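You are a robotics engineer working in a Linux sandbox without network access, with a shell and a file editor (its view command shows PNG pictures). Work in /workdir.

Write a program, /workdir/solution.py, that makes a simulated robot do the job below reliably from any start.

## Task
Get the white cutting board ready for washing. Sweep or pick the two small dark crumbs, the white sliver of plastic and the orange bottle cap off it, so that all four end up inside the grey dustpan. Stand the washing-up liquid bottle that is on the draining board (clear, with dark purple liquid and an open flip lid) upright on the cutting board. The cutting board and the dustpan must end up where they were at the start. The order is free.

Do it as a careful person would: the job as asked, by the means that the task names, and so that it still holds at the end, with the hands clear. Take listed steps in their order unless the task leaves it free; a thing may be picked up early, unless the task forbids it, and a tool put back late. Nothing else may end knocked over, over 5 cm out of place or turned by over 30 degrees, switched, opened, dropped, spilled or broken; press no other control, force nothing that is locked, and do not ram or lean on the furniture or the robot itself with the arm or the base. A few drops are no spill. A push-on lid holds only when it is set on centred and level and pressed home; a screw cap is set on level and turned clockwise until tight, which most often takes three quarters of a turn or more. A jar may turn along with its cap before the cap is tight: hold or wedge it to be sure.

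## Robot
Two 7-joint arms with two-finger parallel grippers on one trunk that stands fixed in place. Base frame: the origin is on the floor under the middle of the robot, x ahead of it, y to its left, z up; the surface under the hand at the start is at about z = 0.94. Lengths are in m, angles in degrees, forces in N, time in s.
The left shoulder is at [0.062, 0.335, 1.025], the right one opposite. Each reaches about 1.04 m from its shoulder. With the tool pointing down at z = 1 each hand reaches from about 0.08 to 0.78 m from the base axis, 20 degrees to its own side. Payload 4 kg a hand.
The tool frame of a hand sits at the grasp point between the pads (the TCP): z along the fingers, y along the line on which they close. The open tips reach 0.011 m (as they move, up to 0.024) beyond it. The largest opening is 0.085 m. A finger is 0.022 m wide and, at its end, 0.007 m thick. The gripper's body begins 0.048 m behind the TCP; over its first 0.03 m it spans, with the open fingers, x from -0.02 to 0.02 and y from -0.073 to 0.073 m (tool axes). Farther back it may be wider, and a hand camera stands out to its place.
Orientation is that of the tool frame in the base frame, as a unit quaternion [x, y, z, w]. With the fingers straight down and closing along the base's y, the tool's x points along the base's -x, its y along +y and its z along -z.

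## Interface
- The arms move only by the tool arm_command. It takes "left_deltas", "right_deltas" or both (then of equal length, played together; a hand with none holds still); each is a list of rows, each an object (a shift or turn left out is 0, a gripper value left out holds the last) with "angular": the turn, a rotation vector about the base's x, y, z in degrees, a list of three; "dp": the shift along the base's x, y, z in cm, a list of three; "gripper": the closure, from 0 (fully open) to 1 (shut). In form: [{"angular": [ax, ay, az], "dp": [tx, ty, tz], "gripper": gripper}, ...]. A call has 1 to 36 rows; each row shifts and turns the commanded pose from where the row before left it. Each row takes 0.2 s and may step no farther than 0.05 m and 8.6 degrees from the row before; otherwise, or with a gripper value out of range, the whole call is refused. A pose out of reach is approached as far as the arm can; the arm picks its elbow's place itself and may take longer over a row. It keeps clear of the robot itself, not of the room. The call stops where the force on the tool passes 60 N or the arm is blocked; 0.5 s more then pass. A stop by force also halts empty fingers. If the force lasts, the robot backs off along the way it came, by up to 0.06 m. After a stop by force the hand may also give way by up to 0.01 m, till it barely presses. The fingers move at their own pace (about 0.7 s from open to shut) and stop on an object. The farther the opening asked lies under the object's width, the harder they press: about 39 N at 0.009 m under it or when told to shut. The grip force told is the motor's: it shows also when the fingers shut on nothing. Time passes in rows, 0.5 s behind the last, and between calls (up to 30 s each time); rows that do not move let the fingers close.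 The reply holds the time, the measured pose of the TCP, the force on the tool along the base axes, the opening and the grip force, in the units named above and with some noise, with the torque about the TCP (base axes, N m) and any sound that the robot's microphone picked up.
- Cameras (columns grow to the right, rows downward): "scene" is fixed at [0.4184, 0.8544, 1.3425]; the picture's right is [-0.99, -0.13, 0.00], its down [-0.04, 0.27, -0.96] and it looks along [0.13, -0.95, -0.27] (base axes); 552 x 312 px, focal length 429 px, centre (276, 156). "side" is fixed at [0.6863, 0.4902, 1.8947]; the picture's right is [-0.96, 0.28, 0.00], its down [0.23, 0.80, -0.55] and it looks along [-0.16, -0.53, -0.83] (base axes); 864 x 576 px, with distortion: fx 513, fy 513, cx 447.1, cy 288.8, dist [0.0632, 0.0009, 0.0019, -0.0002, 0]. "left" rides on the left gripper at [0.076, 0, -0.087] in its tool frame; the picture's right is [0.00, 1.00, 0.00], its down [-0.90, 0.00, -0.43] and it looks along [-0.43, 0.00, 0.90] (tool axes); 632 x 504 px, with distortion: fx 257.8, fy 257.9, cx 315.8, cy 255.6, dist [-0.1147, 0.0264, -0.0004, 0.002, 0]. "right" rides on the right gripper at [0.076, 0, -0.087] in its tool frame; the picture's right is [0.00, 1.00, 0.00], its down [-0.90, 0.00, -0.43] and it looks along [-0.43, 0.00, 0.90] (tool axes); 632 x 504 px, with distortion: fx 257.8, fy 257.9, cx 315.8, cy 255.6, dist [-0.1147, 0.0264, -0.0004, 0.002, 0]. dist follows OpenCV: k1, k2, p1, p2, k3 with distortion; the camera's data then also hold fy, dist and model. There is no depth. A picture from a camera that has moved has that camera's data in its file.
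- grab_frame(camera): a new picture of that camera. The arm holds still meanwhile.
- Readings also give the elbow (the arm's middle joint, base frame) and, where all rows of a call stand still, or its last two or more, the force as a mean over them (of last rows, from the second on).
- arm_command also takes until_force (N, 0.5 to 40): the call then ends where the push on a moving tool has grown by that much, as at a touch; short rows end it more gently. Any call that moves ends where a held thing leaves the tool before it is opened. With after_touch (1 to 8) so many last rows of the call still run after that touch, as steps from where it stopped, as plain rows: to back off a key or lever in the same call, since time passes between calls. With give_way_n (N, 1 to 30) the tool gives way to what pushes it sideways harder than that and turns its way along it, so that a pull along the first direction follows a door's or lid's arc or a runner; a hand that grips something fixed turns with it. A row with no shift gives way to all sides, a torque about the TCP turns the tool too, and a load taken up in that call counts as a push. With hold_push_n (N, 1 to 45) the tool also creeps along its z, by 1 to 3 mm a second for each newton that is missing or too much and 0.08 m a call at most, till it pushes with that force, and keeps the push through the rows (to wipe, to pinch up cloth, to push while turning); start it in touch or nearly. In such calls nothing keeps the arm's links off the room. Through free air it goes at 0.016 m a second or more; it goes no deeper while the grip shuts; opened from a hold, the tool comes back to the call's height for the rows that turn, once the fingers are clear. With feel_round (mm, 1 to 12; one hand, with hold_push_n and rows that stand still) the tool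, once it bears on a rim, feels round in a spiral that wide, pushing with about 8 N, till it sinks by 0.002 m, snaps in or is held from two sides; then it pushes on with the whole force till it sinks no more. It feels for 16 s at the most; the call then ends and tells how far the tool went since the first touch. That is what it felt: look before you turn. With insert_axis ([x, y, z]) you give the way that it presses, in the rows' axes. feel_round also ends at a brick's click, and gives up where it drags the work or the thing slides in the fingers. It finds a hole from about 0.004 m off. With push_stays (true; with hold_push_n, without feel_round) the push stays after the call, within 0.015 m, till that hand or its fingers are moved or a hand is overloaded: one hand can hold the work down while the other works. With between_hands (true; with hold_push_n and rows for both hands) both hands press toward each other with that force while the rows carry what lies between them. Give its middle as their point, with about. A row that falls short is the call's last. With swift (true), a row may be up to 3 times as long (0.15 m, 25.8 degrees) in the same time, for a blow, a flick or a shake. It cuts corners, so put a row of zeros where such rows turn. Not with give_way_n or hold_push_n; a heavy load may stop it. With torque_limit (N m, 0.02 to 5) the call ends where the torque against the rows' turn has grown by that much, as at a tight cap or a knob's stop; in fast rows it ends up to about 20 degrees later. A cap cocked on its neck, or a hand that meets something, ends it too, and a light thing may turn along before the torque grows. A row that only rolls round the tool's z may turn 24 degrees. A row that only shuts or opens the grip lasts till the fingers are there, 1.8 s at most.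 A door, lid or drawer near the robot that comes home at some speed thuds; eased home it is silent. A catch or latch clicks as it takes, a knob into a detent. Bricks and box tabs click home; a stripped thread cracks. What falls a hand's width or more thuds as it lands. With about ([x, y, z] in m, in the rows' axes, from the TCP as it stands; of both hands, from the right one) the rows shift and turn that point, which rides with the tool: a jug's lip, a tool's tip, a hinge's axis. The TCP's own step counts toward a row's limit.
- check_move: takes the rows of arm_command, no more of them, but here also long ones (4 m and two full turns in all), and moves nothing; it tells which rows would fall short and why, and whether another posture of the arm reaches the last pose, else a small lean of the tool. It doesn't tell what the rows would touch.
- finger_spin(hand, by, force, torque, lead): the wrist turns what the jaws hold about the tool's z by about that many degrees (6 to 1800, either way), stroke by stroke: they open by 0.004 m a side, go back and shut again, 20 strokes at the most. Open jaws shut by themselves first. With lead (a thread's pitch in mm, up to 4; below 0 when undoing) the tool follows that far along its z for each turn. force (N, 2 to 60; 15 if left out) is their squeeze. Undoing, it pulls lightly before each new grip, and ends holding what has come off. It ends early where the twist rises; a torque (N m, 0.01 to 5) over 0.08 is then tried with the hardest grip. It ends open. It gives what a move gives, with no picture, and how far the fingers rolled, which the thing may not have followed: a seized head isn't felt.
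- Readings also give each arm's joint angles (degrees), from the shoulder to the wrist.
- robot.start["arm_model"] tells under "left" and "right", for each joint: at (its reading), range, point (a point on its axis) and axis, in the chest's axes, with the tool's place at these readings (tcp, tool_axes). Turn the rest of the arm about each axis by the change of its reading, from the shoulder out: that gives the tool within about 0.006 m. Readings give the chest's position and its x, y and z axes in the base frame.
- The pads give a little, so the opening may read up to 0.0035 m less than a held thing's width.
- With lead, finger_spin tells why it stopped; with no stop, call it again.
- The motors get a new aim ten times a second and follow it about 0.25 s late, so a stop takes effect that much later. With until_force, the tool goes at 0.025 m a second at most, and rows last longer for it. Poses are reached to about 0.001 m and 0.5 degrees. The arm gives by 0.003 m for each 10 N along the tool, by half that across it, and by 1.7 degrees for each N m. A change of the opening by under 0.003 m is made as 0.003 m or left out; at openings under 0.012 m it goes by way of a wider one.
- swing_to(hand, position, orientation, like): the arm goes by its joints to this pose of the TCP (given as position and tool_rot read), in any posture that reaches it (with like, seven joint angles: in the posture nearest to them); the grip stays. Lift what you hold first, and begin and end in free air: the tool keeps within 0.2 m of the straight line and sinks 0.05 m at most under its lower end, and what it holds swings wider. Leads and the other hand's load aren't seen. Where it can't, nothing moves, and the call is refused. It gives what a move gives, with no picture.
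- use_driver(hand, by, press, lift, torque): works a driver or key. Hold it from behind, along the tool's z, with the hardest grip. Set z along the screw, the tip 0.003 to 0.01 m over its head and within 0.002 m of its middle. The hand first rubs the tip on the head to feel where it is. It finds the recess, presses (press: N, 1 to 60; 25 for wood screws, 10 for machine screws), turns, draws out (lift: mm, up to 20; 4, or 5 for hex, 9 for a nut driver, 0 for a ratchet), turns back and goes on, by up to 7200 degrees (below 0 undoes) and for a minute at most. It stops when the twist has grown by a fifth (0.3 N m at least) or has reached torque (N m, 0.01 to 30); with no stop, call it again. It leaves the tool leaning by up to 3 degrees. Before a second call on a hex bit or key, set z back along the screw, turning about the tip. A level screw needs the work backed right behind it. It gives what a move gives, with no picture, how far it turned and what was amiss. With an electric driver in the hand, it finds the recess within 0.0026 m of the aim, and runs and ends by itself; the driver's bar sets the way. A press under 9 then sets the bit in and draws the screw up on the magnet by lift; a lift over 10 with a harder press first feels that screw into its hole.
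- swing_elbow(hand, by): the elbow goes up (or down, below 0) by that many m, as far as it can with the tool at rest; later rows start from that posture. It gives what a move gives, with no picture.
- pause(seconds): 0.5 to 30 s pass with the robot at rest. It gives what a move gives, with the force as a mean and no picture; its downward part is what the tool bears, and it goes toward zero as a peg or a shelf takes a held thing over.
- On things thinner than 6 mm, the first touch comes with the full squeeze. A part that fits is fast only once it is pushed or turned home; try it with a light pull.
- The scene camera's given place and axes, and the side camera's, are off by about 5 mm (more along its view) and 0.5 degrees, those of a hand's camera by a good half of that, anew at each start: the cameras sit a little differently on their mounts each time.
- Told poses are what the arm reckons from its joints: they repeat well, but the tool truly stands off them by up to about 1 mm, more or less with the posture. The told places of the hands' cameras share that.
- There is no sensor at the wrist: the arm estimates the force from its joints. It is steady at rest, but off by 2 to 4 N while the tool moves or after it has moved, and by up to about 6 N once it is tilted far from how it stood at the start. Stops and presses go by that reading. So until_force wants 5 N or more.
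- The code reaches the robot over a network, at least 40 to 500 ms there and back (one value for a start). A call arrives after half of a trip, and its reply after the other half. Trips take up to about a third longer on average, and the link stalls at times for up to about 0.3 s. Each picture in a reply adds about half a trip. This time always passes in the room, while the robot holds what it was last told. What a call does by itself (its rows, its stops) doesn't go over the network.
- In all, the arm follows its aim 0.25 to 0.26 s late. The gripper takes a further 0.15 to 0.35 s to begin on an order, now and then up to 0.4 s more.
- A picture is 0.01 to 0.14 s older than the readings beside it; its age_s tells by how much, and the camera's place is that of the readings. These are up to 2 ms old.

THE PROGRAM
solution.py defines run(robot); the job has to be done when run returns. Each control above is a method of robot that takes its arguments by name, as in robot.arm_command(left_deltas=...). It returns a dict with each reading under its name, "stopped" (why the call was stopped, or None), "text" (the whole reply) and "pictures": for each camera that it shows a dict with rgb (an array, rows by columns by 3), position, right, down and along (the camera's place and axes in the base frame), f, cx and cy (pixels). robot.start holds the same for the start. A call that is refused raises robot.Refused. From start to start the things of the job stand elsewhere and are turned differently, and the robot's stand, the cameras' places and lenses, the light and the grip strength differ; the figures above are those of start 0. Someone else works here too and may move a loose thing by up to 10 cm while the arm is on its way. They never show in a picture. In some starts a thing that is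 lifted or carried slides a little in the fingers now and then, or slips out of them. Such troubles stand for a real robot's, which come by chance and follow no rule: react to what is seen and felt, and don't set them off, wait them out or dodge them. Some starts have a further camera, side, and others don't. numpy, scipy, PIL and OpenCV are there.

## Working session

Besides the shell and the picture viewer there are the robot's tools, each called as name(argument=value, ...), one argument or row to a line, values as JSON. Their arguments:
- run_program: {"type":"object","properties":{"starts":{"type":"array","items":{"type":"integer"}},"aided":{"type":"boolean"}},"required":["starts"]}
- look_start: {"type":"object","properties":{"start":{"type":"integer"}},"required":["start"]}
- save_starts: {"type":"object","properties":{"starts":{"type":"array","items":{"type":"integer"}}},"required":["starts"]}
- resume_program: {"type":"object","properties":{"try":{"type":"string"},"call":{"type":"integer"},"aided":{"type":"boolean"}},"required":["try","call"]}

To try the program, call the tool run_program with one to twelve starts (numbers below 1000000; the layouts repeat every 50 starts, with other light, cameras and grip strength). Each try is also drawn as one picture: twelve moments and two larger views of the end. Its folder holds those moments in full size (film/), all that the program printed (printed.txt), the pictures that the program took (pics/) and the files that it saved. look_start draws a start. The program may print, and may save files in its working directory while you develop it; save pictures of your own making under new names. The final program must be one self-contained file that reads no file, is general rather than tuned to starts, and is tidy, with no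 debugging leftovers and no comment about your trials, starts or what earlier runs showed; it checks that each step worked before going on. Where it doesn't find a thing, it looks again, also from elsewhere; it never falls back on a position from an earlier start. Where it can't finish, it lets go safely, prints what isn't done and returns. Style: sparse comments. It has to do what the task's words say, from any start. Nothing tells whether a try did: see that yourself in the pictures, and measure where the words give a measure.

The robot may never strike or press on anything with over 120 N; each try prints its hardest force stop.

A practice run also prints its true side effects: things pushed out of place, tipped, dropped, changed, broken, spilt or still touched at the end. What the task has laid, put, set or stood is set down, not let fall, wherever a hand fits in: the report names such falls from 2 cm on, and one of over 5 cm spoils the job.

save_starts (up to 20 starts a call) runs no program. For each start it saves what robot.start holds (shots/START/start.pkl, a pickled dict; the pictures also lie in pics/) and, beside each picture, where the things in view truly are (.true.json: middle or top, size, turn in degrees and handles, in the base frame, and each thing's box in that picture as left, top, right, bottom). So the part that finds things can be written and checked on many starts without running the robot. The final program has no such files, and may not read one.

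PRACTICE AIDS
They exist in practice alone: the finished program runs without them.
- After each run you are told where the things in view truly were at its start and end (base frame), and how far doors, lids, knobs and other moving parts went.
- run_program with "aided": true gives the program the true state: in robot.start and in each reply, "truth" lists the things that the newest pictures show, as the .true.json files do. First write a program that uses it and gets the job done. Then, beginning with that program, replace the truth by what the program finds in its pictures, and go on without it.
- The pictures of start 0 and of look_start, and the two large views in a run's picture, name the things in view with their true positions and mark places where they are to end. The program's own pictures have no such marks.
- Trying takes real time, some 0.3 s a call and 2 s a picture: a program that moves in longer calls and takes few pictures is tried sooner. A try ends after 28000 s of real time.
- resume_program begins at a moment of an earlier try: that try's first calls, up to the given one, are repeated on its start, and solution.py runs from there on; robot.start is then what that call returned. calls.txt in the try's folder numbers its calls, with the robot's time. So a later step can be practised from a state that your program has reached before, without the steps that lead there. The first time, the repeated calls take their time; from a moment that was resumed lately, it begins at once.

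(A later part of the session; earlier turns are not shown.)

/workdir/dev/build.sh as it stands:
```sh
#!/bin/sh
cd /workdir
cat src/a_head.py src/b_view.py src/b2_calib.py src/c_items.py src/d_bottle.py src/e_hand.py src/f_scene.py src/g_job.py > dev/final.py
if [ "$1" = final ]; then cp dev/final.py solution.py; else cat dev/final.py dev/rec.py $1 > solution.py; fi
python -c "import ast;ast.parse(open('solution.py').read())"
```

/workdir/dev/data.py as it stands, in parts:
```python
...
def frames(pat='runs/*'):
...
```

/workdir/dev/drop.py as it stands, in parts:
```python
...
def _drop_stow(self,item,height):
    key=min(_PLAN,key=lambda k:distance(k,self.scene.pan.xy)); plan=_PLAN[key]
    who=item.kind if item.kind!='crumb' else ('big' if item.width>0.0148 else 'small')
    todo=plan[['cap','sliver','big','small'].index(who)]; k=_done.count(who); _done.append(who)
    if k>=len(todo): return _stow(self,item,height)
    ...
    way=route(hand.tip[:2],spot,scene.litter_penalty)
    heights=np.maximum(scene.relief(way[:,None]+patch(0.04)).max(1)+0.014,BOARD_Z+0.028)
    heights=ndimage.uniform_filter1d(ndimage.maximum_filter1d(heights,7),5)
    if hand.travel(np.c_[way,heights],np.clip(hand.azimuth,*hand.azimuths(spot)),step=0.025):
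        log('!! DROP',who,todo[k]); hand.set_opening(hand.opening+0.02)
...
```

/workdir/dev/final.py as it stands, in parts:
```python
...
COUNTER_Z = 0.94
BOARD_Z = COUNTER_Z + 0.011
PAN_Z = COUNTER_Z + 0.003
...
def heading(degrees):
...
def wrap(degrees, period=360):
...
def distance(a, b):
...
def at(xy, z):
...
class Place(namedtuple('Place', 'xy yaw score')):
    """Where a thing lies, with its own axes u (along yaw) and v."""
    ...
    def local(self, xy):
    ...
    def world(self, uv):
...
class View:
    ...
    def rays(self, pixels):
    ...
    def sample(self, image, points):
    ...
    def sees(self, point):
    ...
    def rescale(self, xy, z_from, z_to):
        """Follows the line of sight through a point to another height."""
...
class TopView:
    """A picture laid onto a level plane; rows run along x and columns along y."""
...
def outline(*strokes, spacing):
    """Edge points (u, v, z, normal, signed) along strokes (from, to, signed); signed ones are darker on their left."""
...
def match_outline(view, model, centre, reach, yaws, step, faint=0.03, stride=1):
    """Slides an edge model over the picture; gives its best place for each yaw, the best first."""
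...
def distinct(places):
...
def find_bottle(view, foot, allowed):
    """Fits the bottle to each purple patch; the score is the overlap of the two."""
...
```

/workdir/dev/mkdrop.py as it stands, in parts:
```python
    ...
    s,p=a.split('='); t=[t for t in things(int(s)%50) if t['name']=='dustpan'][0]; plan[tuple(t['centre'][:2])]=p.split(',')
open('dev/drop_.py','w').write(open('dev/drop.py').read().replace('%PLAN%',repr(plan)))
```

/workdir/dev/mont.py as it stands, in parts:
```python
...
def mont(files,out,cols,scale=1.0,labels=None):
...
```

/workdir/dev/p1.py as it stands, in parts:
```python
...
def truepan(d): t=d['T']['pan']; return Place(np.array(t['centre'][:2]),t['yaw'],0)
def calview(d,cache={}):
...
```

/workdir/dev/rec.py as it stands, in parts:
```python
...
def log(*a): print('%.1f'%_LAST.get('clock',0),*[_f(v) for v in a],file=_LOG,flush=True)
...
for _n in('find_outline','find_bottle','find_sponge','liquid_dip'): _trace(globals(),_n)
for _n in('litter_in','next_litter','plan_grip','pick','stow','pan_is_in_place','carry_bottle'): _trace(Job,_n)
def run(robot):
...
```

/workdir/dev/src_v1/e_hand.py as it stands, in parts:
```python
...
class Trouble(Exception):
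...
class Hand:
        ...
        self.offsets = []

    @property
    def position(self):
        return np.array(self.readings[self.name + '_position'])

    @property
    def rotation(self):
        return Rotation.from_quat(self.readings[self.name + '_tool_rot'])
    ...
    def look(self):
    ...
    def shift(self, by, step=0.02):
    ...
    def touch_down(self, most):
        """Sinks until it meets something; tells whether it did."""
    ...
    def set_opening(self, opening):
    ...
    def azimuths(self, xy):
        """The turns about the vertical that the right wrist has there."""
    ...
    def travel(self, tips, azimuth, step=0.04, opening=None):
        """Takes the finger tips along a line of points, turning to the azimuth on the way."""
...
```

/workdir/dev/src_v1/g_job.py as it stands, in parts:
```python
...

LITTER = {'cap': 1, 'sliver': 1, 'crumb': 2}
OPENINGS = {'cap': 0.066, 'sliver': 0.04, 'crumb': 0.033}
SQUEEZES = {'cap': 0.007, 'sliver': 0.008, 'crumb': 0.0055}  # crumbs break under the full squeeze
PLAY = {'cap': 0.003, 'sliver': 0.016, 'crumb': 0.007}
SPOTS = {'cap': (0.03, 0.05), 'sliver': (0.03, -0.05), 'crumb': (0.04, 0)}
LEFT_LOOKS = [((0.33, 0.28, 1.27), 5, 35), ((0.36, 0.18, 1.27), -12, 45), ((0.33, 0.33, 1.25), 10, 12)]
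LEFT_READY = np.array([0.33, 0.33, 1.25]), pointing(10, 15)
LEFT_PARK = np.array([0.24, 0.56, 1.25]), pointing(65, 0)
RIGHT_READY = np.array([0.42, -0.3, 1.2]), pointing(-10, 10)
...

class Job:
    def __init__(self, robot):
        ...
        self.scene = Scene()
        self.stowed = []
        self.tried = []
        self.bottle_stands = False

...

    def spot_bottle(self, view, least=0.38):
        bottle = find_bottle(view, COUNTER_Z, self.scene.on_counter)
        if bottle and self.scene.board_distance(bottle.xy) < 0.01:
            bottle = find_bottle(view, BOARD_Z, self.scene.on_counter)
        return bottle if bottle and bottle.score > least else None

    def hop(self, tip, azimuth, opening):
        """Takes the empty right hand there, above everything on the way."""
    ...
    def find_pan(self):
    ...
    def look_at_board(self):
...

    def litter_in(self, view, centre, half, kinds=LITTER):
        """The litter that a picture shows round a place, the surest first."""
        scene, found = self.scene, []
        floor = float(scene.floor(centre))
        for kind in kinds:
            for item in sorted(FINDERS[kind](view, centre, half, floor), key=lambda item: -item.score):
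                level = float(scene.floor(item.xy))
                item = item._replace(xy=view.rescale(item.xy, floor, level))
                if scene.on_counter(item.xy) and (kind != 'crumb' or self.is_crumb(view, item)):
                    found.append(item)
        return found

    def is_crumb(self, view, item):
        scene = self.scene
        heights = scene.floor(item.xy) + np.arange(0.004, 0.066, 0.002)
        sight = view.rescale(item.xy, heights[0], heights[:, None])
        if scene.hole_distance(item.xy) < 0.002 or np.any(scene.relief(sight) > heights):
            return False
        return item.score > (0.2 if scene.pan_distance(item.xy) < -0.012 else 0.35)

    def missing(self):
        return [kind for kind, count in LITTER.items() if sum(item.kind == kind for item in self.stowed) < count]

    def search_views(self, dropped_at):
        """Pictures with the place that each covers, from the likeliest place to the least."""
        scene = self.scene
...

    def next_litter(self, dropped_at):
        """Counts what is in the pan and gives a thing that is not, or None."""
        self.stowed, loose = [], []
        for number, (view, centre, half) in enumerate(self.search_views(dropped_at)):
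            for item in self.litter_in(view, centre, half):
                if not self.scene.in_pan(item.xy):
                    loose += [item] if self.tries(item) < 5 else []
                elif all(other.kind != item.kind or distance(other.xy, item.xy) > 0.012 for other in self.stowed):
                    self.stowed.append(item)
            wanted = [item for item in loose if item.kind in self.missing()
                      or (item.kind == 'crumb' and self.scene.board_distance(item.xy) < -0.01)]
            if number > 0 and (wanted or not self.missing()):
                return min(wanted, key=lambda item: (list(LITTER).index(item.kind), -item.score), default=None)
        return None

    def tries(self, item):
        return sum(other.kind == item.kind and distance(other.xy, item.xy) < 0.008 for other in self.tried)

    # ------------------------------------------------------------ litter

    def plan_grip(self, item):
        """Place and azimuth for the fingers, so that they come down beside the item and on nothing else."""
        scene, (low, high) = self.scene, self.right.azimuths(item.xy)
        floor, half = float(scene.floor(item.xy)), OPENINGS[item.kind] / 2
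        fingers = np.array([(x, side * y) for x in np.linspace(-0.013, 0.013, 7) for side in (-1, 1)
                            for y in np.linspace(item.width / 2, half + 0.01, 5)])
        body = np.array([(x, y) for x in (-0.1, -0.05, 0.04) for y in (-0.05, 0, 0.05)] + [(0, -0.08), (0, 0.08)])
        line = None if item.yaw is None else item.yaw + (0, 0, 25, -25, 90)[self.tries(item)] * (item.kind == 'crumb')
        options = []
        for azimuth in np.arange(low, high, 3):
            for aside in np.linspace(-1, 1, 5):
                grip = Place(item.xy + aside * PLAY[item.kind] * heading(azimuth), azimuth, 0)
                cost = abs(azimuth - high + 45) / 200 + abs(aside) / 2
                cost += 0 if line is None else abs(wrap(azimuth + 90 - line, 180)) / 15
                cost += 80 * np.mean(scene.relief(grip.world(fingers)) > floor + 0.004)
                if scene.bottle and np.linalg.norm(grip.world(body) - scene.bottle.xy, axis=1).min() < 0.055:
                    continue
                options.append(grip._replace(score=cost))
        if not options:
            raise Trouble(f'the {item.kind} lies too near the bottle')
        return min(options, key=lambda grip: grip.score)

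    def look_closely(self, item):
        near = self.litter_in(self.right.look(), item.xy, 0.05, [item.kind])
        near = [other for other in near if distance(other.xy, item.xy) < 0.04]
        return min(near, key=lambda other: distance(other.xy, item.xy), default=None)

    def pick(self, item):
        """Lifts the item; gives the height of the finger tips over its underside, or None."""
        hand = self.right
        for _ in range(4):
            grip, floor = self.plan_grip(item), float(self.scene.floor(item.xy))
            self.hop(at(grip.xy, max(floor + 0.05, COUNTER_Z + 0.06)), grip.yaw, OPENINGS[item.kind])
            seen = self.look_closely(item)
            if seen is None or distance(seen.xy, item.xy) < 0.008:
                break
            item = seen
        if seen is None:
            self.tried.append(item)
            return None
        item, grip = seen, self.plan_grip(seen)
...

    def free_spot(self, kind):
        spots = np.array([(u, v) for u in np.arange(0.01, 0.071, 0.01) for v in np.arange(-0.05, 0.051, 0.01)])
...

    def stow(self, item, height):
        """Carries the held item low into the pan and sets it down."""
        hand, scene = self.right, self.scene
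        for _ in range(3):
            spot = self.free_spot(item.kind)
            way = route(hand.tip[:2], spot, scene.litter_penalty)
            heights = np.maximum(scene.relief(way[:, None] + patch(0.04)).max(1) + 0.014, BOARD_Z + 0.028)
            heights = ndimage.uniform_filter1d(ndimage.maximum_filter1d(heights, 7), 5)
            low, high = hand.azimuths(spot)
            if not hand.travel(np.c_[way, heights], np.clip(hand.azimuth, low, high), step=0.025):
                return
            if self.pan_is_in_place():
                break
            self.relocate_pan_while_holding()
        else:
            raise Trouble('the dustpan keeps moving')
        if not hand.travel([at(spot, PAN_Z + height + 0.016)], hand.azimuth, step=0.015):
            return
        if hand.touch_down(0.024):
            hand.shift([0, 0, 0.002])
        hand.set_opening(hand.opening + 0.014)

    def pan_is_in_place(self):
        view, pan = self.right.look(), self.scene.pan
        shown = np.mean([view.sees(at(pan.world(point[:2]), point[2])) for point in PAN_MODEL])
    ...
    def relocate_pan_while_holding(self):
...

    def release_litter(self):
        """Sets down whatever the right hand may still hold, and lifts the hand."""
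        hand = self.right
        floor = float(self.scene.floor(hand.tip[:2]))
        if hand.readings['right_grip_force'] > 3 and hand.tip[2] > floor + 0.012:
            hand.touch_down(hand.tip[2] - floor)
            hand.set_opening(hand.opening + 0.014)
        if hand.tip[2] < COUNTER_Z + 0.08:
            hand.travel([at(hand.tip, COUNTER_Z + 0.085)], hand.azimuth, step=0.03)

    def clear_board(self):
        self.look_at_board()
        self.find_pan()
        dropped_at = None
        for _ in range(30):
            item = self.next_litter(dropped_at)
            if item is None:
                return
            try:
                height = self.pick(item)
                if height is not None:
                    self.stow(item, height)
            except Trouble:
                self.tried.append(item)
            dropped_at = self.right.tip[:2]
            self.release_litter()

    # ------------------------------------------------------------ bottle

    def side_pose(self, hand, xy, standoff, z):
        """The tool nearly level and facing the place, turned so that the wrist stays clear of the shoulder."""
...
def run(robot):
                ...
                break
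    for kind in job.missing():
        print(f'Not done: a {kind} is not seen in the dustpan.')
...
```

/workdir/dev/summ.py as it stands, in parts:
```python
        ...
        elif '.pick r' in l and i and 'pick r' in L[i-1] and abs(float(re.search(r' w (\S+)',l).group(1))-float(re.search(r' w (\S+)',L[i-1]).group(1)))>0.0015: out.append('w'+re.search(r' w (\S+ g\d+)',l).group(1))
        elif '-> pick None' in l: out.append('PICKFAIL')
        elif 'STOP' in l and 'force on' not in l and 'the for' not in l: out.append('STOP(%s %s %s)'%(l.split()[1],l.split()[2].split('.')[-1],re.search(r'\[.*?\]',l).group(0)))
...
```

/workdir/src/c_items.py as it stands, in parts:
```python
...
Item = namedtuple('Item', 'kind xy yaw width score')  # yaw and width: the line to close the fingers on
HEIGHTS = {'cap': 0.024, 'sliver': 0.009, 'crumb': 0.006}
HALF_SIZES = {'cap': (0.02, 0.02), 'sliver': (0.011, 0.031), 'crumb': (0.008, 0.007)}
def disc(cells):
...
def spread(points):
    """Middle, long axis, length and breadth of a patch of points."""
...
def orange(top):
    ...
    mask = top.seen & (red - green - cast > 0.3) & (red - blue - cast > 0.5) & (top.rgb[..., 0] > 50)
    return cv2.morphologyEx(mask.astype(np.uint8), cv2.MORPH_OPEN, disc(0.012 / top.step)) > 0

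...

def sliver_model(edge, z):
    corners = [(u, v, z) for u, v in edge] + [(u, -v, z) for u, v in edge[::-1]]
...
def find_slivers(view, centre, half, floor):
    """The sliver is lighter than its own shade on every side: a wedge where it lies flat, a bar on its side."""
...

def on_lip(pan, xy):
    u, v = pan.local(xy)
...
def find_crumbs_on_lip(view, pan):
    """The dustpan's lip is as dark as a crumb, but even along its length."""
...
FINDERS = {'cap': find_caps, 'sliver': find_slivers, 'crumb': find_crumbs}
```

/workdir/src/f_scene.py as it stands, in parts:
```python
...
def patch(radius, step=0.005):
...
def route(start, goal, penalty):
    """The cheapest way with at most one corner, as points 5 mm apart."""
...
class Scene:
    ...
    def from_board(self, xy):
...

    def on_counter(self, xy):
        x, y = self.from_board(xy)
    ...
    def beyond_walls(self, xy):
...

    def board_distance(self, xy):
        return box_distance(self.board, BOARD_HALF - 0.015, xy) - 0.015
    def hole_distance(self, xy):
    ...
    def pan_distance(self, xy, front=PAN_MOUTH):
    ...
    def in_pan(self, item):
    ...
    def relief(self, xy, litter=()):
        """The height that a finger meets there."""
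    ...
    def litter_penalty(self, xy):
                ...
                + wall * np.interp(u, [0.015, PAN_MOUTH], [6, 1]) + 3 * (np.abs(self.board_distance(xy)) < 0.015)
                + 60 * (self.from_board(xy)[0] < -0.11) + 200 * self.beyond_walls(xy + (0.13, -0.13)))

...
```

```bash
cd /workdir && python - <<'E'
def sub(p,a,b,new):
    s=open(p).read(); i=s.index(a); j=s.index(b,i) if b else len(s); open(p,'w').write(s[:i]+new+s[j:])
def rep(p,a,b):
    s=open(p).read(); assert a in s,a; open(p,'w').write(s.replace(a,b))
F='src/f_scene.py'; G='src/g_job.py'; E_='src/e_hand.py'
sub(F,'    def on_counter','    def board_distance','''    def on_counter(self, xy, margin=0):
        x, y = self.from_board(xy)
        return max(-0.188 - x, x - 0.35, -0.575 - y, y - 0.42, x - y - 0.83) < margin

    def wall_distance(self, xy):
        x, y = self.from_board(xy)
        return np.minimum(0.39 - x, y + 0.6)

''')
rep(F,"200 * self.beyond_walls(xy + (0.13, -0.13)))","200 * (self.wall_distance(xy) < 0.1))")
rep(E_,'''    @property
    def tip(self):''','''    @property
    def squeeze(self):
        return self.readings[self.name + '_grip_force']

    @property
    def tip(self):''')
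sub(G,'    def spot_bottle','    def hop','''    def spot_bottle(self, view, least=0.38):
        bottle = find_bottle(view, COUNTER_Z, lambda xy: self.scene.on_counter(xy, 0.07))
        if bottle and self.scene.board_distance(bottle.xy) < 0.01:
            bottle = find_bottle(view, BOARD_Z, self.scene.on_counter)
        return bottle if bottle and bottle.score > least else None

''')
rep(G,'''        self.stowed = []
        self.tried = []
''','''        self.stowed, self.loose, self.tried = [], [], []
''')
sub(G,'    def litter_in','    def search_views','''    def litter_in(self, view, centre, half, kinds=LITTER):
        """The litter that a picture shows round a place, the surest first."""
        scene, found = self.scene, []
        floor = float(scene.floor(centre))
        for kind in kinds:
            for item in FINDERS[kind](view, centre, half, floor):
                item = item._replace(xy=view.rescale(item.xy, floor, float(scene.floor(item.xy))))
                if scene.on_counter(item.xy) and (kind != 'crumb' or self.is_crumb(view, item)):
                    found.append(item)
        if 'crumb' in kinds:
            found += [item for item in find_crumbs_on_lip(view, scene.pan)
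                      if distance(item.xy, centre) < half and self.in_plain_sight(view, item)]
        return sorted(found, key=lambda item: -item.score)

    def in_plain_sight(self, view, item):
        heights = self.scene.floor(item.xy) + np.arange(0.004, 0.066, 0.002)
        return np.all(self.scene.relief(view.rescale(item.xy, heights[0], heights[:, None])) <= heights)

    def is_crumb(self, view, item):
        scene = self.scene
        if scene.hole_distance(item.xy) < 0.002 or on_lip(scene.pan, item.xy) or not self.in_plain_sight(view, item):
            return False
        return item.score > (0.2 if scene.pan_distance(item.xy) < -0.012 else 0.35)

''')
sub(G,'    def next_litter','    # ------------------------------------------------------------ litter','''    def next_litter(self, dropped_at):
        """Counts what is in the pan and gives a thing that is not, or None."""
        self.stowed, self.loose = [], []
        for number, (view, centre, half) in enumerate(self.search_views(dropped_at)):
            for item in self.litter_in(view, centre, half):
                if not any(same(item, other) for other in self.stowed + self.loose):
                    (self.stowed if self.scene.in_pan(item) else self.loose).append(item)
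            wanted = [item for item in self.loose if self.tries(item) < len(TURNS) and (
                item.kind in lacking(self.stowed) or self.scene.board_distance(item.xy) < -0.01)]
            if number > 0 and not (wanted or lacking(self.stowed)):
                break
            if wanted and number > (2 if lacking(self.stowed + wanted) else 0):
                return min(wanted, key=lambda item: (list(LITTER).index(item.kind), self.tries(item), -item.score))
        return None

    def tries(self, item):
        return sum(same(item, other) for other in self.tried)

    def others(self, item):
        return [other for other in self.stowed + self.loose if not same(item, other)]

''')
sub(G,'    def plan_grip','    def free_spot','''    def plan_grip(self, item):
        """Place and azimuth for the fingers, so that they come down beside the item and on nothing else."""
        scene, (low, high) = self.scene, self.right.azimuths(item.xy)
        floor, half, others = float(scene.floor(item.xy)), OPENINGS[item.kind] / 2, self.others(item)
        fingers = np.array([(x, side * y) for x in np.linspace(-0.013, 0.013, 7) for side in (-1, 1)
                            for y in np.linspace(item.width / 2, half + 0.01, 5)])
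        body = np.array([(x, y) for x in (-0.1, -0.05, 0.04) for y in (-0.05, 0, 0.05)] + [(0, -0.08), (0, 0.08)])
        turn = TURNS[self.tries(item) % len(TURNS)] * (item.kind == 'crumb')
        options = []
        for azimuth in np.arange(low, high, 3):
            for aside in np.linspace(-1, 1, 5):
                grip = Place(item.xy + aside * PLAY[item.kind] * heading(azimuth), azimuth, 0)
                if scene.wall_distance(grip.world(body)).min() < 0 or (
                        scene.bottle and np.linalg.norm(grip.world(body) - scene.bottle.xy, axis=1).min() < 0.055):
                    continue
                cost = abs(azimuth - high + 45) / 200 + abs(aside) / 2
                cost += 0 if item.yaw is None else abs(wrap(azimuth + 90 - item.yaw - turn, 180)) / 15
                cost += 80 * np.mean(scene.relief(grip.world(fingers), others) > floor + 0.004)
                options.append(grip._replace(score=cost))
        if not options:
            raise Trouble(f'there is no room for the hand at the {item.kind}')
        return min(options, key=lambda grip: grip.score)

    def close_in(self, item):
        """Hovers over the item and follows it until it is seen right below; gives it as seen there, or None."""
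        for _ in range(4):
            grip = self.plan_grip(item)
            self.hop(at(grip.xy, COUNTER_Z + 0.06), grip.yaw, OPENINGS[item.kind])
            near = self.litter_in(self.right.look(), item.xy, 0.05, [item.kind])
            seen = min(near, key=lambda other: distance(other.xy, item.xy), default=None)
            if seen is None or distance(seen.xy, item.xy) > 0.04:
                break
            self.loose = [other for other in self.loose if not same(item, other)]
            if distance(seen.xy, item.xy) < 0.008:
                return None if self.scene.in_pan(seen) else seen
            item = seen
        self.tried += [item, item]
        return None

    def pick(self, item):
        """Lifts the item; gives the height of the finger tips over its underside, or None."""
        hand, grip, floor = self.right, self.plan_grip(item), float(self.scene.floor(item.xy))
        self.tried.append(item)
        if abs(grip.yaw - hand.azimuth) > 15:
            self.hop(at(grip.xy, hand.tip[2]), grip.yaw, OPENINGS[item.kind])
        hand.travel([at(grip.xy, floor + 0.035), at(grip.xy, floor + 0.028)], grip.yaw, step=0.02)
        deepest, highest = (0.003, 0.01) if item.kind == 'cap' else (-0.008, 0.003)
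        hand.touch_down(hand.tip[2] - floor - deepest)
        height = hand.tip[2] - floor
        if height > highest:
            return None
        for asked in item.width - SQUEEZES[item.kind] - np.array([0, 0.003, 0.006]):
            hand.set_opening(max(asked, NARROWEST))
            if hand.squeeze > 6 or asked < NARROWEST + 0.0005:
                break
        lifted = hand.travel([at(hand.tip, floor + 0.02)], hand.azimuth, step=0.015)
        return height if lifted and hand.squeeze > 3 else None

''')
sub(G,'    def stow','    def pan_is_in_place','''    def stow(self, item, height):
        """Carries the held item low into the pan and sets it down."""
        hand, scene = self.right, self.scene
        footprint = patch(max(HALF_SIZES[item.kind]) + 0.014)
        for _ in range(3):
            spot = self.free_spot(item.kind)
            way = route(hand.tip[:2], spot, scene.litter_penalty)
            heights = scene.relief(way[:, None] + footprint, self.others(item)).max(1) + 0.016
            heights = ndimage.uniform_filter1d(ndimage.maximum_filter1d(heights, 9), 5)
            tips = [at(hand.tip, max(heights[0], hand.tip[2])), *np.c_[way, heights]]
            if not hand.travel(tips, np.clip(hand.azimuth, *hand.azimuths(spot)), step=0.02):
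                return
            if self.pan_is_in_place():
                break
            self.relocate_pan_while_holding()
        else:
            raise Trouble('the dustpan keeps moving')
        if not hand.travel([at(spot, PAN_Z + height + 0.014)], hand.azimuth, step=0.015):
            return
        if hand.touch_down(0.022):
            hand.shift([0, 0, 0.002])
        hand.set_opening(hand.opening + 0.014)

''')
sub(G,'    def release_litter','    # ------------------------------------------------------------ bottle','''    def release_litter(self):
        """Sets down whatever the right hand may still hold, and lifts the hand."""
        hand = self.right
        floor = float(self.scene.floor(hand.tip[:2]))
        if hand.squeeze > 3 and hand.tip[2] > floor + 0.012:
            hand.touch_down(hand.tip[2] - floor)
        if hand.squeeze > 3 or hand.opening < 0.012:
            hand.set_opening(hand.opening + 0.014)
        if hand.tip[2] < COUNTER_Z + 0.08:
            hand.travel([at(hand.tip, COUNTER_Z + 0.085)], hand.azimuth, step=0.03)

    def clear_board(self):
        self.look_at_board()
        self.find_pan()
        dropped_at = None
        for _ in range(30):
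            item = self.next_litter(dropped_at)
            if item is None:
                return
            try:
                seen = self.close_in(item)
                height = seen and self.pick(seen)
                if height is not None:
                    self.stow(seen, height)
            except Trouble:
                self.tried.append(item)
            dropped_at = self.right.tip[:2]
            self.release_litter()

''')
sub(G,'LITTER = {','LEFT_LOOKS','''LITTER = {'cap': 1, 'sliver': 1, 'crumb': 2}
OPENINGS = {'cap': 0.066, 'sliver': 0.04, 'crumb': 0.033}
SQUEEZES = {'cap': 0.007, 'sliver': 0.008, 'crumb': 0.0055}  # crumbs break under the full squeeze
NARROWEST = 0.0055
PLAY = {'cap': 0.003, 'sliver': 0.016, 'crumb': 0.007}
TURNS = (0, 0, 25, -25, 90)  # of the fingers round a crumb, try by try
SPOTS = {'cap': (0.03, 0.05), 'sliver': (0.03, -0.05), 'crumb': (0.04, 0)}
''')
rep(G,'''class Job:''','''def same(item, other):
    return item.kind == other.kind and distance(item.xy, other.xy) < (0.012 if item.kind == 'crumb' else 0.025)


def lacking(items):
    return [kind for kind, count in LITTER.items() if sum(item.kind == kind for item in items) < count]


class Job:''')
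rep(G,'job.missing()','lacking(job.stowed)')
rep('dev/rec.py',"'plan_grip','pick'","'plan_grip','close_in','pick'")
rep('dev/drop.py',"""    heights=np.maximum(scene.relief(way[:,None]+patch(0.04)).max(1)+0.014,BOARD_Z+0.028)
    heights=ndimage.uniform_filter1d(ndimage.maximum_filter1d(heights,7),5)""","""    heights=scene.relief(way[:,None]+patch(max(HALF_SIZES[item.kind])+0.014),self.others(item)).max(1)+0.016
    heights=ndimage.uniform_filter1d(ndimage.maximum_filter1d(heights,9),5)""")
rep('dev/drop.py',"np.c_[way,heights],np","[at(hand.tip,max(heights[0],hand.tip[2])),*np.c_[way,heights]],np")
rep('dev/summ.py',"        elif '-> pick None' in l","        elif '-> close_in None' in l: out.append('NOTSEEN')\n        elif '-> pick None' in l")
E
dev/build.sh; cat > dev/p5.py <<'E'
from p1 import *
from multiprocessing import Pool
F=[d for pat in ('runs/011_start2','runs/011_start14','runs/012*') for d in frames(pat) if d['cam']=='right' and 'bottle' not in d['tag'] and 'pan' in d['T']]
V=[calview(d) for d in F]
def f(i):
    d=F[i]; v=V[i]; r=v.rays([[316,200]])[0]; c=v.origin+r*(0.945-v.origin[2])/r[2]
    t=d['T'].get('sliver'); close='closely' in d['tag']
    if t is None: return []
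    if close: c=np.array(d['read']['right_position'])
    half=0.05 if close else 0.16
    tc=np.array(t['centre']); inside=np.abs(tc[:2]-c[:2]).max()<half-0.01 and v.sees(tc) and tc[2]<0.965
    floor=0.951 if abs(c[1]-d['T']['board']['centre'][1])<0.15 else 0.941
    g=find_slivers(v,c[:2],half,floor); out=[]
    for x in g:
        if distance(x.xy,tc)>0.015: out.append(('FP',d['run'][-2:],d['n'],x.width,round(x.score,2),np.round(x.xy,3).tolist()))
    if inside: out.append(('TP',d['run'][-2:],d['n'],close,t['tilt'],[(x.width,round(x.score,2),round(1000*distance(x.xy,tc))) for x in g if distance(x.xy,tc)<=0.015]))
    return out
if __name__=='__main__':
    idx=[i for i in range(len(F)) if i%2==0 or 'closely' in F[i]['tag']]
    R=sum(Pool(2).map(f,idx),[])
    tp=[r for r in R if r[0]=='TP']; print(len(idx),len(tp),sum(bool(r[-1]) for r in tp))
    print('miss',[r[1:5] for r in tp if not r[-1]]); print('bar',[r[1:] for r in tp if r[-1] and r[-1][0][0]<0.015][:14])
    print([r[1:] for r in R if r[0]=='FP'])
E
time python dev/p5.py
```

```text
268 117 82
miss [('51', 86, True, 90), ('51', 95, True, 90), ('51', 121, True, 90), ('51', 130, True, 90), ('51', 143, True, 89), ('51', 156, False, 90), ('51', 158, True, 90), ('51', 169, True, 90), ('53', 38, False, 0), ('53', 64, False, 0), ('54', 136, False, 0), ('54', 178, False, 0), ('56', 112, False, 0), ('56', 116, False, 0), ('56', 118, True, 0), ('56', 125, False, 0), ('56', 129, False, 0), ('56', 131, True, 0), ('56', 136, False, 0), ('56', 140, False, 0), ('56', 142, True, 0), ('56', 149, False, 0), ('56', 153, False, 0), ('56', 155, True, 0), ('56', 162, False, 0), ('56', 166, False, 0), ('56', 168, True, 0), ('56', 171, False, 0), ('56', 175, False, 0), ('56', 220, True, 0), ('56', 244, False, 0), ('56', 257, True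, 0), ('56', 266, False, 0), ('56', 270, False, 0), ('56', 274, False, 0)]
bar [('51', 165, False, 90, [(0.012, 0.2, 2)]), ('51', 178, False, 90, [(0.012, 0.14, 2)]), ('51', 186, False, 90, [(0.012, 0.16, 7)]), ('56', 211, True, 0, [(0.012, 0.28, 5)]), ('56', 229, False, 0, [(0.012, 0.33, 1)])]
[('54', 66, 0.02, 0.11, [0.671, -0.23]), ('54', 92, 0.02, 0.11, [0.674, -0.228]), ('54', 174, 0.02, 0.09, [0.675, -0.23]), ('54', 182, 0.02, 0.13, [0.673, -0.232]), ('54', 203, 0.02, 0.13, [0.674, -0.228]), ('54', 216, 0.02, 0.09, [0.674, -0.229]), ('56', 295, 0.012, 0.19, [0.648, 0.245])]
real	0m21.334s
user	0m34.186s
sys	0m3.741s
```

```bash
cd /workdir && cat > dev/p6.py <<'E'
from p1 import *
out=[];lab=[]
for spec in sys.argv[2:]:
    r,n=spec.split(':'); fr=[d for d in frames('runs/'+r) if d['cam']=='right']
    for d in fr: calview(d)
    d=[d for d in fr if d['n']==int(n)][0]; v=calview(d); c=np.array(d['T'][sys.argv[1]]['centre'])
    top=TopView(v,c[:2],0.06,c[2],0.0007); im=np.clip(top.rgb[:,:,::-1]*1.1,0,255).astype(np.uint8); im[~top.seen]//=2
    out.append(im); lab.append(spec[-7:])
mont(out,'dev/m1.png',8,1.0,lab)
E
python dev/p6.py sliver 012_start51:86 012_start51:121 012_start51:156 012_start51:169 012_start53:38 012_start53:64 012_start54:136 012_start54:182 012_start56:112 012_start56:118 012_start56:131 012_start56:155 012_start56:220 012_start56:244 012_start56:257 012_start56:211
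```

```text
(no output)
```

View /workdir/dev/m1.png

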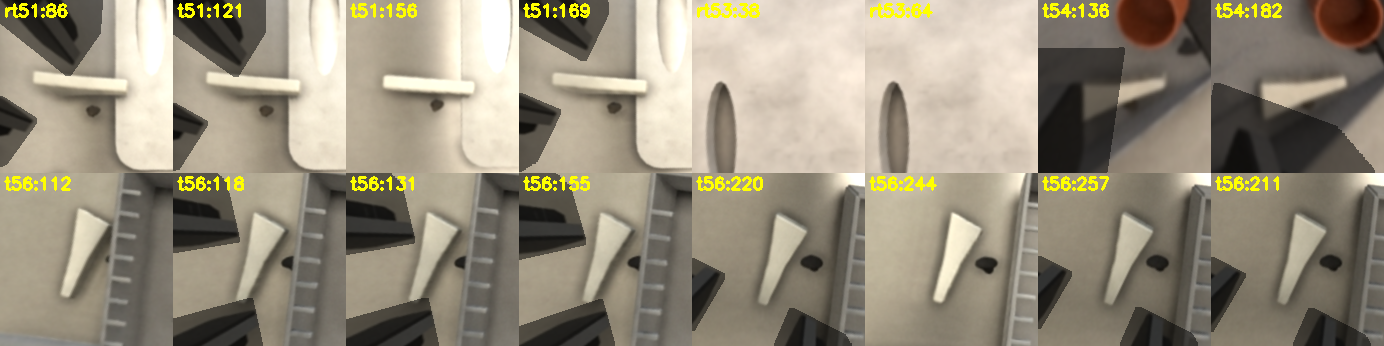

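```bash
cd /workdir && python - <<'E'
def sub(p,a,b,new):
    s=open(p).read(); i=s.index(a); j=s.index(b,i) if b else len(s); open(p,'w').write(s[:i]+new+s[j:])
sub('src/c_items.py','def sliver_model','def on_lip','''def spots(top, size, sign, least, shown):
    """Patches narrower than the size that are lighter or (sign -1) darker than all round them, with that contrast."""
    light = sign * top.light
    rise = (light - cv2.morphologyEx(light, cv2.MORPH_OPEN, disc(size / top.step))) * shown
    peaks = cv2.morphologyEx(1 - np.exp(-rise), cv2.MORPH_OPEN, disc(0.004 / top.step))
    while peaks.max() > least:
        peak = np.unravel_index(np.argmax(peaks), peaks.shape)
        labels, _ = ndimage.label(peaks > (0.62 if sign < 0 else 0.45) * peaks[peak])
        blob = labels == labels[peak]
        near, far = (cv2.dilate(blob.astype(np.uint8), disc(reach / top.step)) > 0 for reach in (0.004, 0.008))
        peaks[far] = 0
        if blob.sum() >= 10 and top.seen[far].all():
            yield spread(top.xy[blob]), 1 - float(np.exp(np.percentile(light[far & ~near], 80) - np.median(light[blob])))


def find_flat_slivers(view, centre, half, floor):
    """White on white, the sliver is a wedge that is lighter than its own shade on every side."""
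    z = floor + HEIGHTS['sliver'] - 0.001
    corners = [(-0.03, 0.0115), (0, 0.0065), (0.029, 0.0035), (0.029, -0.0035), (0, -0.0065), (-0.03, -0.0115)]
    model = outline(*[((*a, z), (*b, z), 1) for a, b in zip(corners, np.roll(corners, -1, 0))], spacing=0.004)
    inward = heading(model[:, 3]).T
    found = []
    for place in distinct(match_outline(view, model, centre, half, np.arange(0, 360, 6), 0.0015, faint=0.015))[:6]:
        place = match_outline(view, model, place.xy, 0.004, place.yaw + np.arange(-6, 7, 2), 0.001, faint=0.01)[0]
        rings = np.array([np.c_[place.world(model[:, :2] + depth * inward), model[:, 2]]
                          for depth in (0.002, -0.002, -0.012)])
        inside, outside, around = np.log(view.sample(view.rgb, rings) + 8)
        seen = view.sample(view.free, rings)[1] > 0.99
        if place.score > 0.6 and seen.mean() > 0.85 and np.median((inside - around) @ [0, 1, -1]) > -0.015:
            rise = min((inside - outside)[seen & (model[:, 3] == side)].mean() for side in set(model[seen, 3]))
            if rise > 0.085:
                found.append(Item('sliver', place.xy, place.yaw + 90, 0.02, float(rise)))
    return found


def find_slivers(view, centre, half, floor):
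    found = find_flat_slivers(view, centre, half, floor)
    if not found:
        top = TopView(view, centre, half + 0.05, floor + HEIGHTS['sliver'], 0.001)
        for (xy, yaw, length, breadth), contrast in spots(top, 0.034, 1, 0.12, top.seen):
            if 0.045 < length < 0.085 and 0.008 < breadth < 0.026 and contrast > 0.11:
                found.append(Item('sliver', xy, yaw + 90, min(breadth + 0.002, 0.02), contrast))
    return found


def find_crumbs(view, centre, half, floor):
    top = TopView(view, centre, half + 0.02, floor + HEIGHTS['crumb'] / 2, 0.0007 if half < 0.1 else 0.001)
    clear = top.seen & ~ndimage.binary_dilation(orange(top), iterations=2)
    return [Item('crumb', xy, yaw, length + 0.0017, contrast)
            for (xy, yaw, length, breadth), contrast in spots(top, 0.026, -1, 0.22, clear)
            if 0.007 < length < 0.026 and breadth > max(0.005, 0.4 * length)]


''')
E
dev/build.sh; sed -i 's/x.width,round/round(x.width,3),round/g; s/r\[-1\]\[0\]\[0\]<0.015/r[-1][0][0]<0.0199/' dev/p5.py; time python dev/p5.py; python dev/p1.py | cut -c1-600
```

```text
268 117 99
miss [('51', 86, True, 90), ('51', 95, True, 90), ('51', 121, True, 90), ('51', 130, True, 90), ('51', 143, True, 89), ('51', 165, False, 90), ('53', 38, False, 0), ('53', 64, False, 0), ('54', 136, False, 0), ('54', 140, False, 0), ('54', 178, False, 0), ('54', 182, False, 0), ('56', 118, True, 0), ('56', 131, True, 0), ('56', 142, True, 0), ('56', 155, True, 0), ('56', 168, True, 0), ('56', 270, False, 0)]
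bar [('51', 156, False, 90, [(np.float64(0.013), 0.34, 13)]), ('51', 158, True, 90, [(np.float64(0.012), 0.25, 6)]), ('51', 169, True, 90, [(np.float64(0.013), 0.27, 6)]), ('51', 178, False, 90, [(np.float64(0.013), 0.16, 9)]), ('51', 186, False, 90, [(np.float64(0.017), 0.2, 11)])]
[('t2', 27, np.float64(0.013), 0.12, [0.678, -0.572]), ('50', 85, np.float64(0.016), 0.11, [0.615, 0.025]), ('51', 130, 0.02, 0.11, [0.546, -0.063]), ('51', 186, 0.02, 0.15, [0.518, -0.299]), ('51', 207, np.float64(0.012), 0.15, [1.01, 0.448]), ('53', 64, np.float64(0.011), 0.13, [0.615, 0.026]), ('53', 68, 0.02, 0.38, [0.422, -0.374]), ('53', 186, np.float64(0.012), 0.18, [0.498, 0.413]), ('54', 66, 0.02, 0.11, [0.671, -0.23]), ('54', 92, 0.02, 0.11, [0.674, -0.228]), ('54', 148, np.float64(0.011), 0.24, [0.223, -0.319]), ('54', 148, np.float64(0.015), 0.2, [0.228, -0.214]), ('54', 148, np.float64(0.014), 0.15, [0.228, -0.302]), ('54', 148, np.float64(0.019), 0.18, [0.263, -0.228]), ('54', 174, 0.02, 0.09, [0.675, -0.23]), ('54', 182, 0.02, 0.13, [0.673, -0.232]), ('54', 190, np.float64(0.013), 0.18, [0.305, -0.525]), ('54', 199, np.float64(0.016), 0.31, [0.24, -0.148]), ('54', 199, 0.02, 0.25, [0.469, -0.323]), ('54', 203, 0.02, 0.13, [0.674, -0.228]), ('54', 216, 0.02, 0.09, [0.674, -0.229]), ('54', 242, np.float64(0.017), 0.28, [0.605, -0.232]), ('54', 278, np.float64(0.011), 0.19, [0.309, -0.524]), ('54', 282, np.float64(0.012), 0.17, [0.75, 0.223]), ('54', 286, 0.02, 0.17, [0.401, 0.418]), ('54', 286, 0.02, 0.14, [0.494, 0.419]), ('54', 286, np.float64(0.019), 0.12, [0.619, 0.038]), ('56', 27, 0.02, 0.18, [0.384, -0.384]), ('56', 55, np.float64(0.011), 0.13, [0.663, -0.021]), ('56', 103, np.float64(0.011), 0.13, [0.663, -0.021]), ('56', 105, np.float64(0.02), 0.11, [0.37, -0.343]), ('56',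 112, 0.02, 0.14, [0.435, -0.42]), ('56', 129, np.float64(0.015), 0.35, [0.674, -0.25]), ('56', 129, np.float64(0.018), 0.17, [0.371, -0.575]), ('56', 166, np.float64(0.016), 0.36, [0.673, -0.249]), ('56', 203, np.float64(0.011), 0.47, [0.459, -0.227]), ('56', 244, np.float64(0.017), 0.11, [0.259, -0.353]), ('56', 253, np.float64(0.012), 0.11, [0.663, -0.022]), ('56', 266, np.float64(0.017), 0.12, [0.256, -0.355]), ('56', 290, np.float64(0.019), 0.12, [0.316, 0.355])]
[0, 0, 0.5, 0.5, 0.51, 0.51, 0.51, 0.52, 0.52, 0.52, 0.52, 0.52, 0.52, 0.54, 0.55, 0.55, 0.55] [(0.39, 'start0'), (0.34, 'start3'), (0.36, 'start14'), (0.36, 'start17'), (0.3, 'start2'), (0.27, 'start2'), (0.35, 'start29'), (0.36, 'start5'), (0.33, 'start7')]
513 [(0.57, 114, -172), (0.57, 113, -172), (0.56, 114, -172), (0.56, 113, -172), (0.52, 114, -172), (0.37, -57, 81), (0.34, -57, 96), (0.33, -57, 110), (0.32, -56, -9), (0.32, -57, 96), (0.31, -56, -24), (0.31, -57, 66), (0.31, -57, 66), (0.31, -59, 59), (0.29, -56, 51), (0.29, -57, 96), (0.29, -59, 104), (0.28, -59, 104), (0.27, -47, -87), (0.27, -57, 111), (0.27, -59, 119), (0.27, -59, 119), (0.26, -47, -87), (0.26, -47, -101), (0.26, -59, 118), (0.26, -59, 89), (0.25, 39, -146), (0.25, -47, -102), (0.25, -55, -10), (0.25, -56, 81)]
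real	0m19.542s
user	0m30.445s
sys	0m4.208s
```

```bash
cd /workdir && python - <<'E'
def sub(p,a,b,new):
    s=open(p).read(); i=s.index(a); j=s.index(b,i) if b else len(s); open(p,'w').write(s[:i]+new+s[j:])
def rep(p,a,b):
    s=open(p).read(); assert a in s,a; open(p,'w').write(s.replace(a,b))
G='src/g_job.py'
rep('src/c_items.py','contrast > 0.11','contrast > 0.19')
sub(G,'    def litter_in','    def search_views','''    def litter_in(self, view, centre, half, kinds=LITTER):
        """The litter that a picture shows round a place, the surest first."""
        scene, floor = self.scene, float(self.scene.floor(centre))
        found = [item._replace(xy=view.rescale(item.xy, floor, float(scene.floor(item.xy))))
                 for kind in kinds for item in FINDERS[kind](view, centre, half, floor)]
        if 'crumb' in kinds:
            found = [item for item in found if item.kind != 'crumb' or self.could_be_crumb(item)]
            found += [item for item in find_crumbs_on_lip(view, scene.pan) if distance(item.xy, centre) < half]
        found = [item for item in found if scene.on_counter(item.xy) and self.in_plain_sight(view, item)]
        return sorted(found, key=lambda item: -item.score)

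    def could_be_crumb(self, item):
        scene = self.scene
        least = 0.2 if scene.pan_distance(item.xy) < -0.012 else 0.35
        return item.score > least and scene.hole_distance(item.xy) > 0.002 and not on_lip(scene.pan, item.xy)

    def in_plain_sight(self, view, item):
        heights = self.scene.floor(item.xy) + np.arange(0.7 * HEIGHTS[item.kind], 0.066, 0.002)
        sight = view.rescale(item.xy, heights[0], heights[:, None])
        return item.kind == 'cap' or np.all(self.scene.relief(sight) <= heights)

''')
rep(G,'''            if seen is None or distance(seen.xy, item.xy) > 0.04:
                break
''','''            if seen is None or distance(seen.xy, item.xy) > 0.04:
                if self.tries(item) > 1:
                    return item
                break
''')
E
dev/build.sh; cat > dev/p7.py <<'E'
from p1 import *
from multiprocessing import Pool
F=[d for pat in sys.argv[1:] for d in frames(pat) if d['cam']=='right' and 'bottle' not in d['tag'] and 'pan' in d['T'] and 'stow' not in d['tag']]
V=[calview(d) for d in F]
def job(d):
    j=Job.__new__(Job); j.scene=Scene(); T=d['T']; j.scene.pan=truepan(d); j.scene.board=Place(np.array(T['board']['centre'][:2]),T['board']['yaw'],0)
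    if 'sponge' in T: j.scene.sponge=Place(np.array(T['sponge']['centre'][:2]),0,0)
    return j
KIND=dict(cap='cap',sliver='sliver',big='crumb',small='crumb')
def f(i):
    d=F[i]; v=V[i]; r=v.rays([[316,190]])[0]; c=v.origin+r*(0.945-v.origin[2])/r[2]; j=job(d); close='close' in d['tag']
    if close: c=np.array(d['read']['right_position'])
    if 'into_pan' in d['tag']: c=j.scene.pan.world([0.06,0])
    half=0.05 if close else 0.16
    g=j.litter_in(v,c[:2],half); out=[]
    for x in g:
        if all(KIND[n]!=x.kind or distance(x.xy,d['T'][n]['centre'])>0.015 for n in KIND if n in d['T']):
            out.append(('FP',x.kind,d['run'][-2:],d['n'],'%.2f'%x.score,'pan',np.round(j.scene.pan.local(x.xy)*1000).astype(int).tolist(),'b',np.round((x.xy-j.scene.board.xy)*1000).astype(int).tolist()))
    for n in KIND:
        if n in d['now']:
            tc=np.array(d['T'][n]['centre'])
            if np.abs(tc[:2]-c[:2]).max()<half-0.02 and v.sees(tc) and j.in_plain_sight(v,Item(KIND[n],tc[:2],0,0,0)):
                out.append(('TP',n,d['run'][-2:],d['n'],any(x.kind==KIND[n] and distance(x.xy,tc)<0.015 for x in g)))
    return out
if __name__=='__main__':
    R=sum(Pool(2).map(f,range(len(F))),[])
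    for n in KIND:
        tp=[r for r in R if r[:2]==('TP',n)]; print(n,len(tp),'missed',' '.join('%s:%d'%r[2:4] for r in tp if not r[-1])[:300])
    for k in('cap','sliver','crumb'):
        fp=[r for r in R if r[:2]==('FP',k)]; print('FP',k,len(fp)); seen=set()
        for r in fp:
            key=(r[2],r[-1][0]//20,r[-1][1]//20)
            if key not in seen and len(seen)<22: seen.add(key); print('  ',*r[2:])
E
time python dev/p7.py 'runs/011*' 'runs/012*'
```

```text
cap 234 missed 51:42 51:55 51:68 51:82 51:91 51:98 51:117 51:124 51:137 51:150 51:161 51:172 51:180 51:182 51:194 54:114 54:223 56:274
sliver 229 missed 51:86 51:95 51:102 51:121 51:128 51:130 51:141 51:143 51:154 51:165 51:167 51:176 51:178 51:184 54:136 54:140 54:178 54:182 54:268 56:53 56:66 56:79 56:83 56:90 56:94 56:101 56:105 56:118 56:131 56:142 56:155 56:168 56:227 56:242 56:264 56:270
big 205 missed 50:111 54:49 54:62 54:66 54:68 54:73 54:77 54:79 54:84 54:88 54:90 54:92 54:97 54:104 54:108 54:110 54:112 54:117 54:124 54:128 54:130 54:132 54:134 54:136 54:138 54:151 54:159 54:161 54:164 54:168 54:170 54:172 54:174 54:176 54:178 54:195 54:203 54:205 54:208 54:212 54:214 54:216 54:218 54:220 54:2
small 202 missed t2:76 50:111 51:95 51:121 51:158 51:169 51:186 53:166 54:62 54:66 54:68 54:73 54:77 54:79 54:84 54:88 54:90 54:92 54:97 54:104 54:108 54:110 54:112 54:117 54:124 54:128 54:130 54:132 54:134 54:138 54:142 54:151 54:159 54:164 54:168 54:170 54:172 54:174 54:176 54:180 54:195 54:203 54:208 54:212 54:21
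FP cap 7
   50 124 0.93 pan [16, 58] b [142, -336]
   53 66 1.00 pan [124, -213] b [-43, -454]
   53 126 1.00 pan [33, 37] b [217, -414]
   53 176 1.00 pan [9, 47] b [231, -391]
FP sliver 20
   53 66 0.19 pan [66, -197] b [-17, -400]
   53 68 0.38 pan [72, -207] b [-28, -404]
   53 184 0.20 pan [-721, -286] b [44, 388]
   53 188 0.15 pan [-713, -79] b [246, 341]
   54 66 0.11 pan [100, -108] b [221, -261]
   54 90 0.10 pan [100, -110] b [223, -259]
   54 146 0.19 pan [34, 353] b [-140, -555]
   54 242 0.26 pan [133, -50] b [155, -262]
   54 286 0.19 pan [795, -211] b [-49, 388]
   56 92 0.46 pan [124, 87] b [-41, -214]
   56 272 0.21 pan [-225, 147] b [-143, -553]
   56 293 0.22 pan [733, 82] b [38, 390]
FP crumb 17
   50 10 0.40 pan [173, -95] b [172, -553]
   50 70 0.20 pan [30, -36] b [95, -419]
   53 66 0.78 pan [21, -174] b [14, -360]
   53 66 0.41 pan [62, -148] b [32, -406]
   54 142 0.22 pan [39, -90] b [237, -322]
   54 170 0.36 pan [264, -50] b [87, -150]
   56 282 0.39 pan [213, -49] b [105, -143]
   58 23 0.50 pan [168, 26] b [136, -248]
real	1m0.376s
user	1m43.901s
sys	0m8.934s
```

```bash
cd /workdir && python dev/p6.py cap 012_start51:42 012_start51:55 012_start54:114 012_start56:274 012_start53:126 && cp dev/m1.png dev/m2.png && python dev/p6.py small 012_start54:88 012_start54:108 012_start54:159 011_start2:76 012_start51:158 && python -c "
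import cv2,numpy as np
cv2.imwrite('dev/m1.png',np.hstack([cv2.imread('dev/m2.png')[:,:865],cv2.imread('dev/m1.png')[:,:865]]))"; grep "^[0-9.]* #\(42\|55\) " runs/012_start51/log.txt
```

```text
72.7 #42 pic11 look_into_pan.look_down
101.6 #55 pic14 look_into_pan.look_down
```

View /workdir/dev/m1.png

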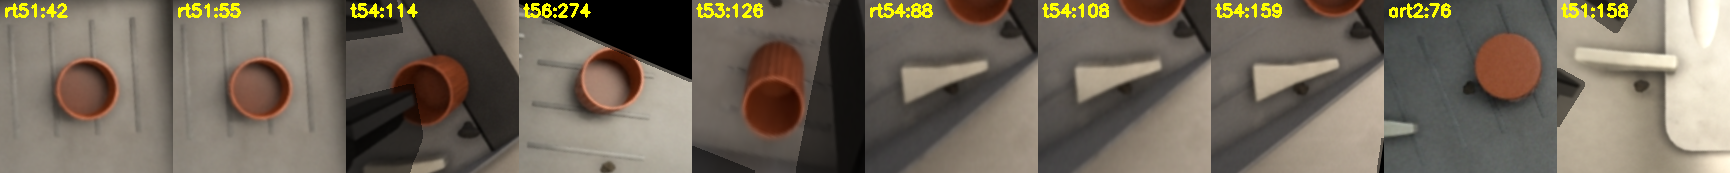

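```bash
cd /workdir && python - <<'E'
def rep(p,a,b):
    s=open(p).read(); assert a in s,a; open(p,'w').write(s.replace(a,b))
rep('src/c_items.py',"    return cv2.morphologyEx(mask.astype(np.uint8), cv2.MORPH_OPEN, disc(0.012 / top.step)) > 0","    mask = ndimage.binary_fill_holes(cv2.morphologyEx(mask.astype(np.uint8), cv2.MORPH_CLOSE, disc(0.004 / top.step)))\n    return cv2.morphologyEx(mask.astype(np.uint8), cv2.MORPH_OPEN, disc(0.012 / top.step)) > 0")
rep('src/g_job.py',"least = 0.2 if scene.pan_distance(item.xy) < -0.012 else 0.35","least = 0.35 if scene.board_distance(item.xy) < 0.012 else 0.24")
rep('src/f_scene.py',"-0.575 - y, y - 0.42, x - y - 0.83","-0.575 - y, y - 0.33, x - y - 0.83")
E
dev/build.sh; time python dev/p7.py 'runs/01[012]*' | cut -c1-200 | grep -v "^big\|^sliver"
```

```text
cap 254 missed 51:182 54:223 56:274
small 221 missed t2:76 50:111 51:158 51:169 51:186 53:166 54:66 54:68 54:79 54:84 54:88 54:90 54:97 54:108 54:110 54:128 54:130 54:138 54:168 54:170 54:176 54:208 54:212 54:214 54:230 54:245 54:249 54
FP cap 7
   50 124 0.93 pan [16, 58] b [142, -336]
   53 66 1.00 pan [123, -216] b [-46, -452]
   53 126 1.00 pan [33, 37] b [217, -414]
   53 176 1.00 pan [9, 47] b [231, -391]
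FP sliver 16
   53 66 0.19 pan [66, -197] b [-17, -400]
   53 68 0.38 pan [72, -207] b [-28, -404]
   54 66 0.11 pan [100, -108] b [221, -261]
   54 90 0.10 pan [100, -110] b [223, -259]
   54 146 0.19 pan [34, 353] b [-140, -555]
   54 242 0.26 pan [133, -50] b [155, -262]
   56 92 0.46 pan [124, 87] b [-41, -214]
   56 272 0.21 pan [-225, 147] b [-143, -553]
FP crumb 18
   t0 78 0.38 pan [174, -88] b [176, -549]
   50 10 0.40 pan [173, -95] b [172, -553]
   51 182 0.40 pan [22, 68] b [20, -332]
   53 66 0.78 pan [21, -174] b [14, -360]
   53 66 0.41 pan [62, -148] b [32, -406]
   53 89 0.28 pan [60, -178] b [1, -399]
   54 170 0.36 pan [264, -50] b [87, -150]
   56 53 0.34 pan [-81, 89] b [-68, -417]
   56 282 0.39 pan [213, -49] b [105, -143]
   58 23 0.50 pan [168, 26] b [136, -248]
real	1m6.793s
user	1m57.912s
sys	0m7.630s
```

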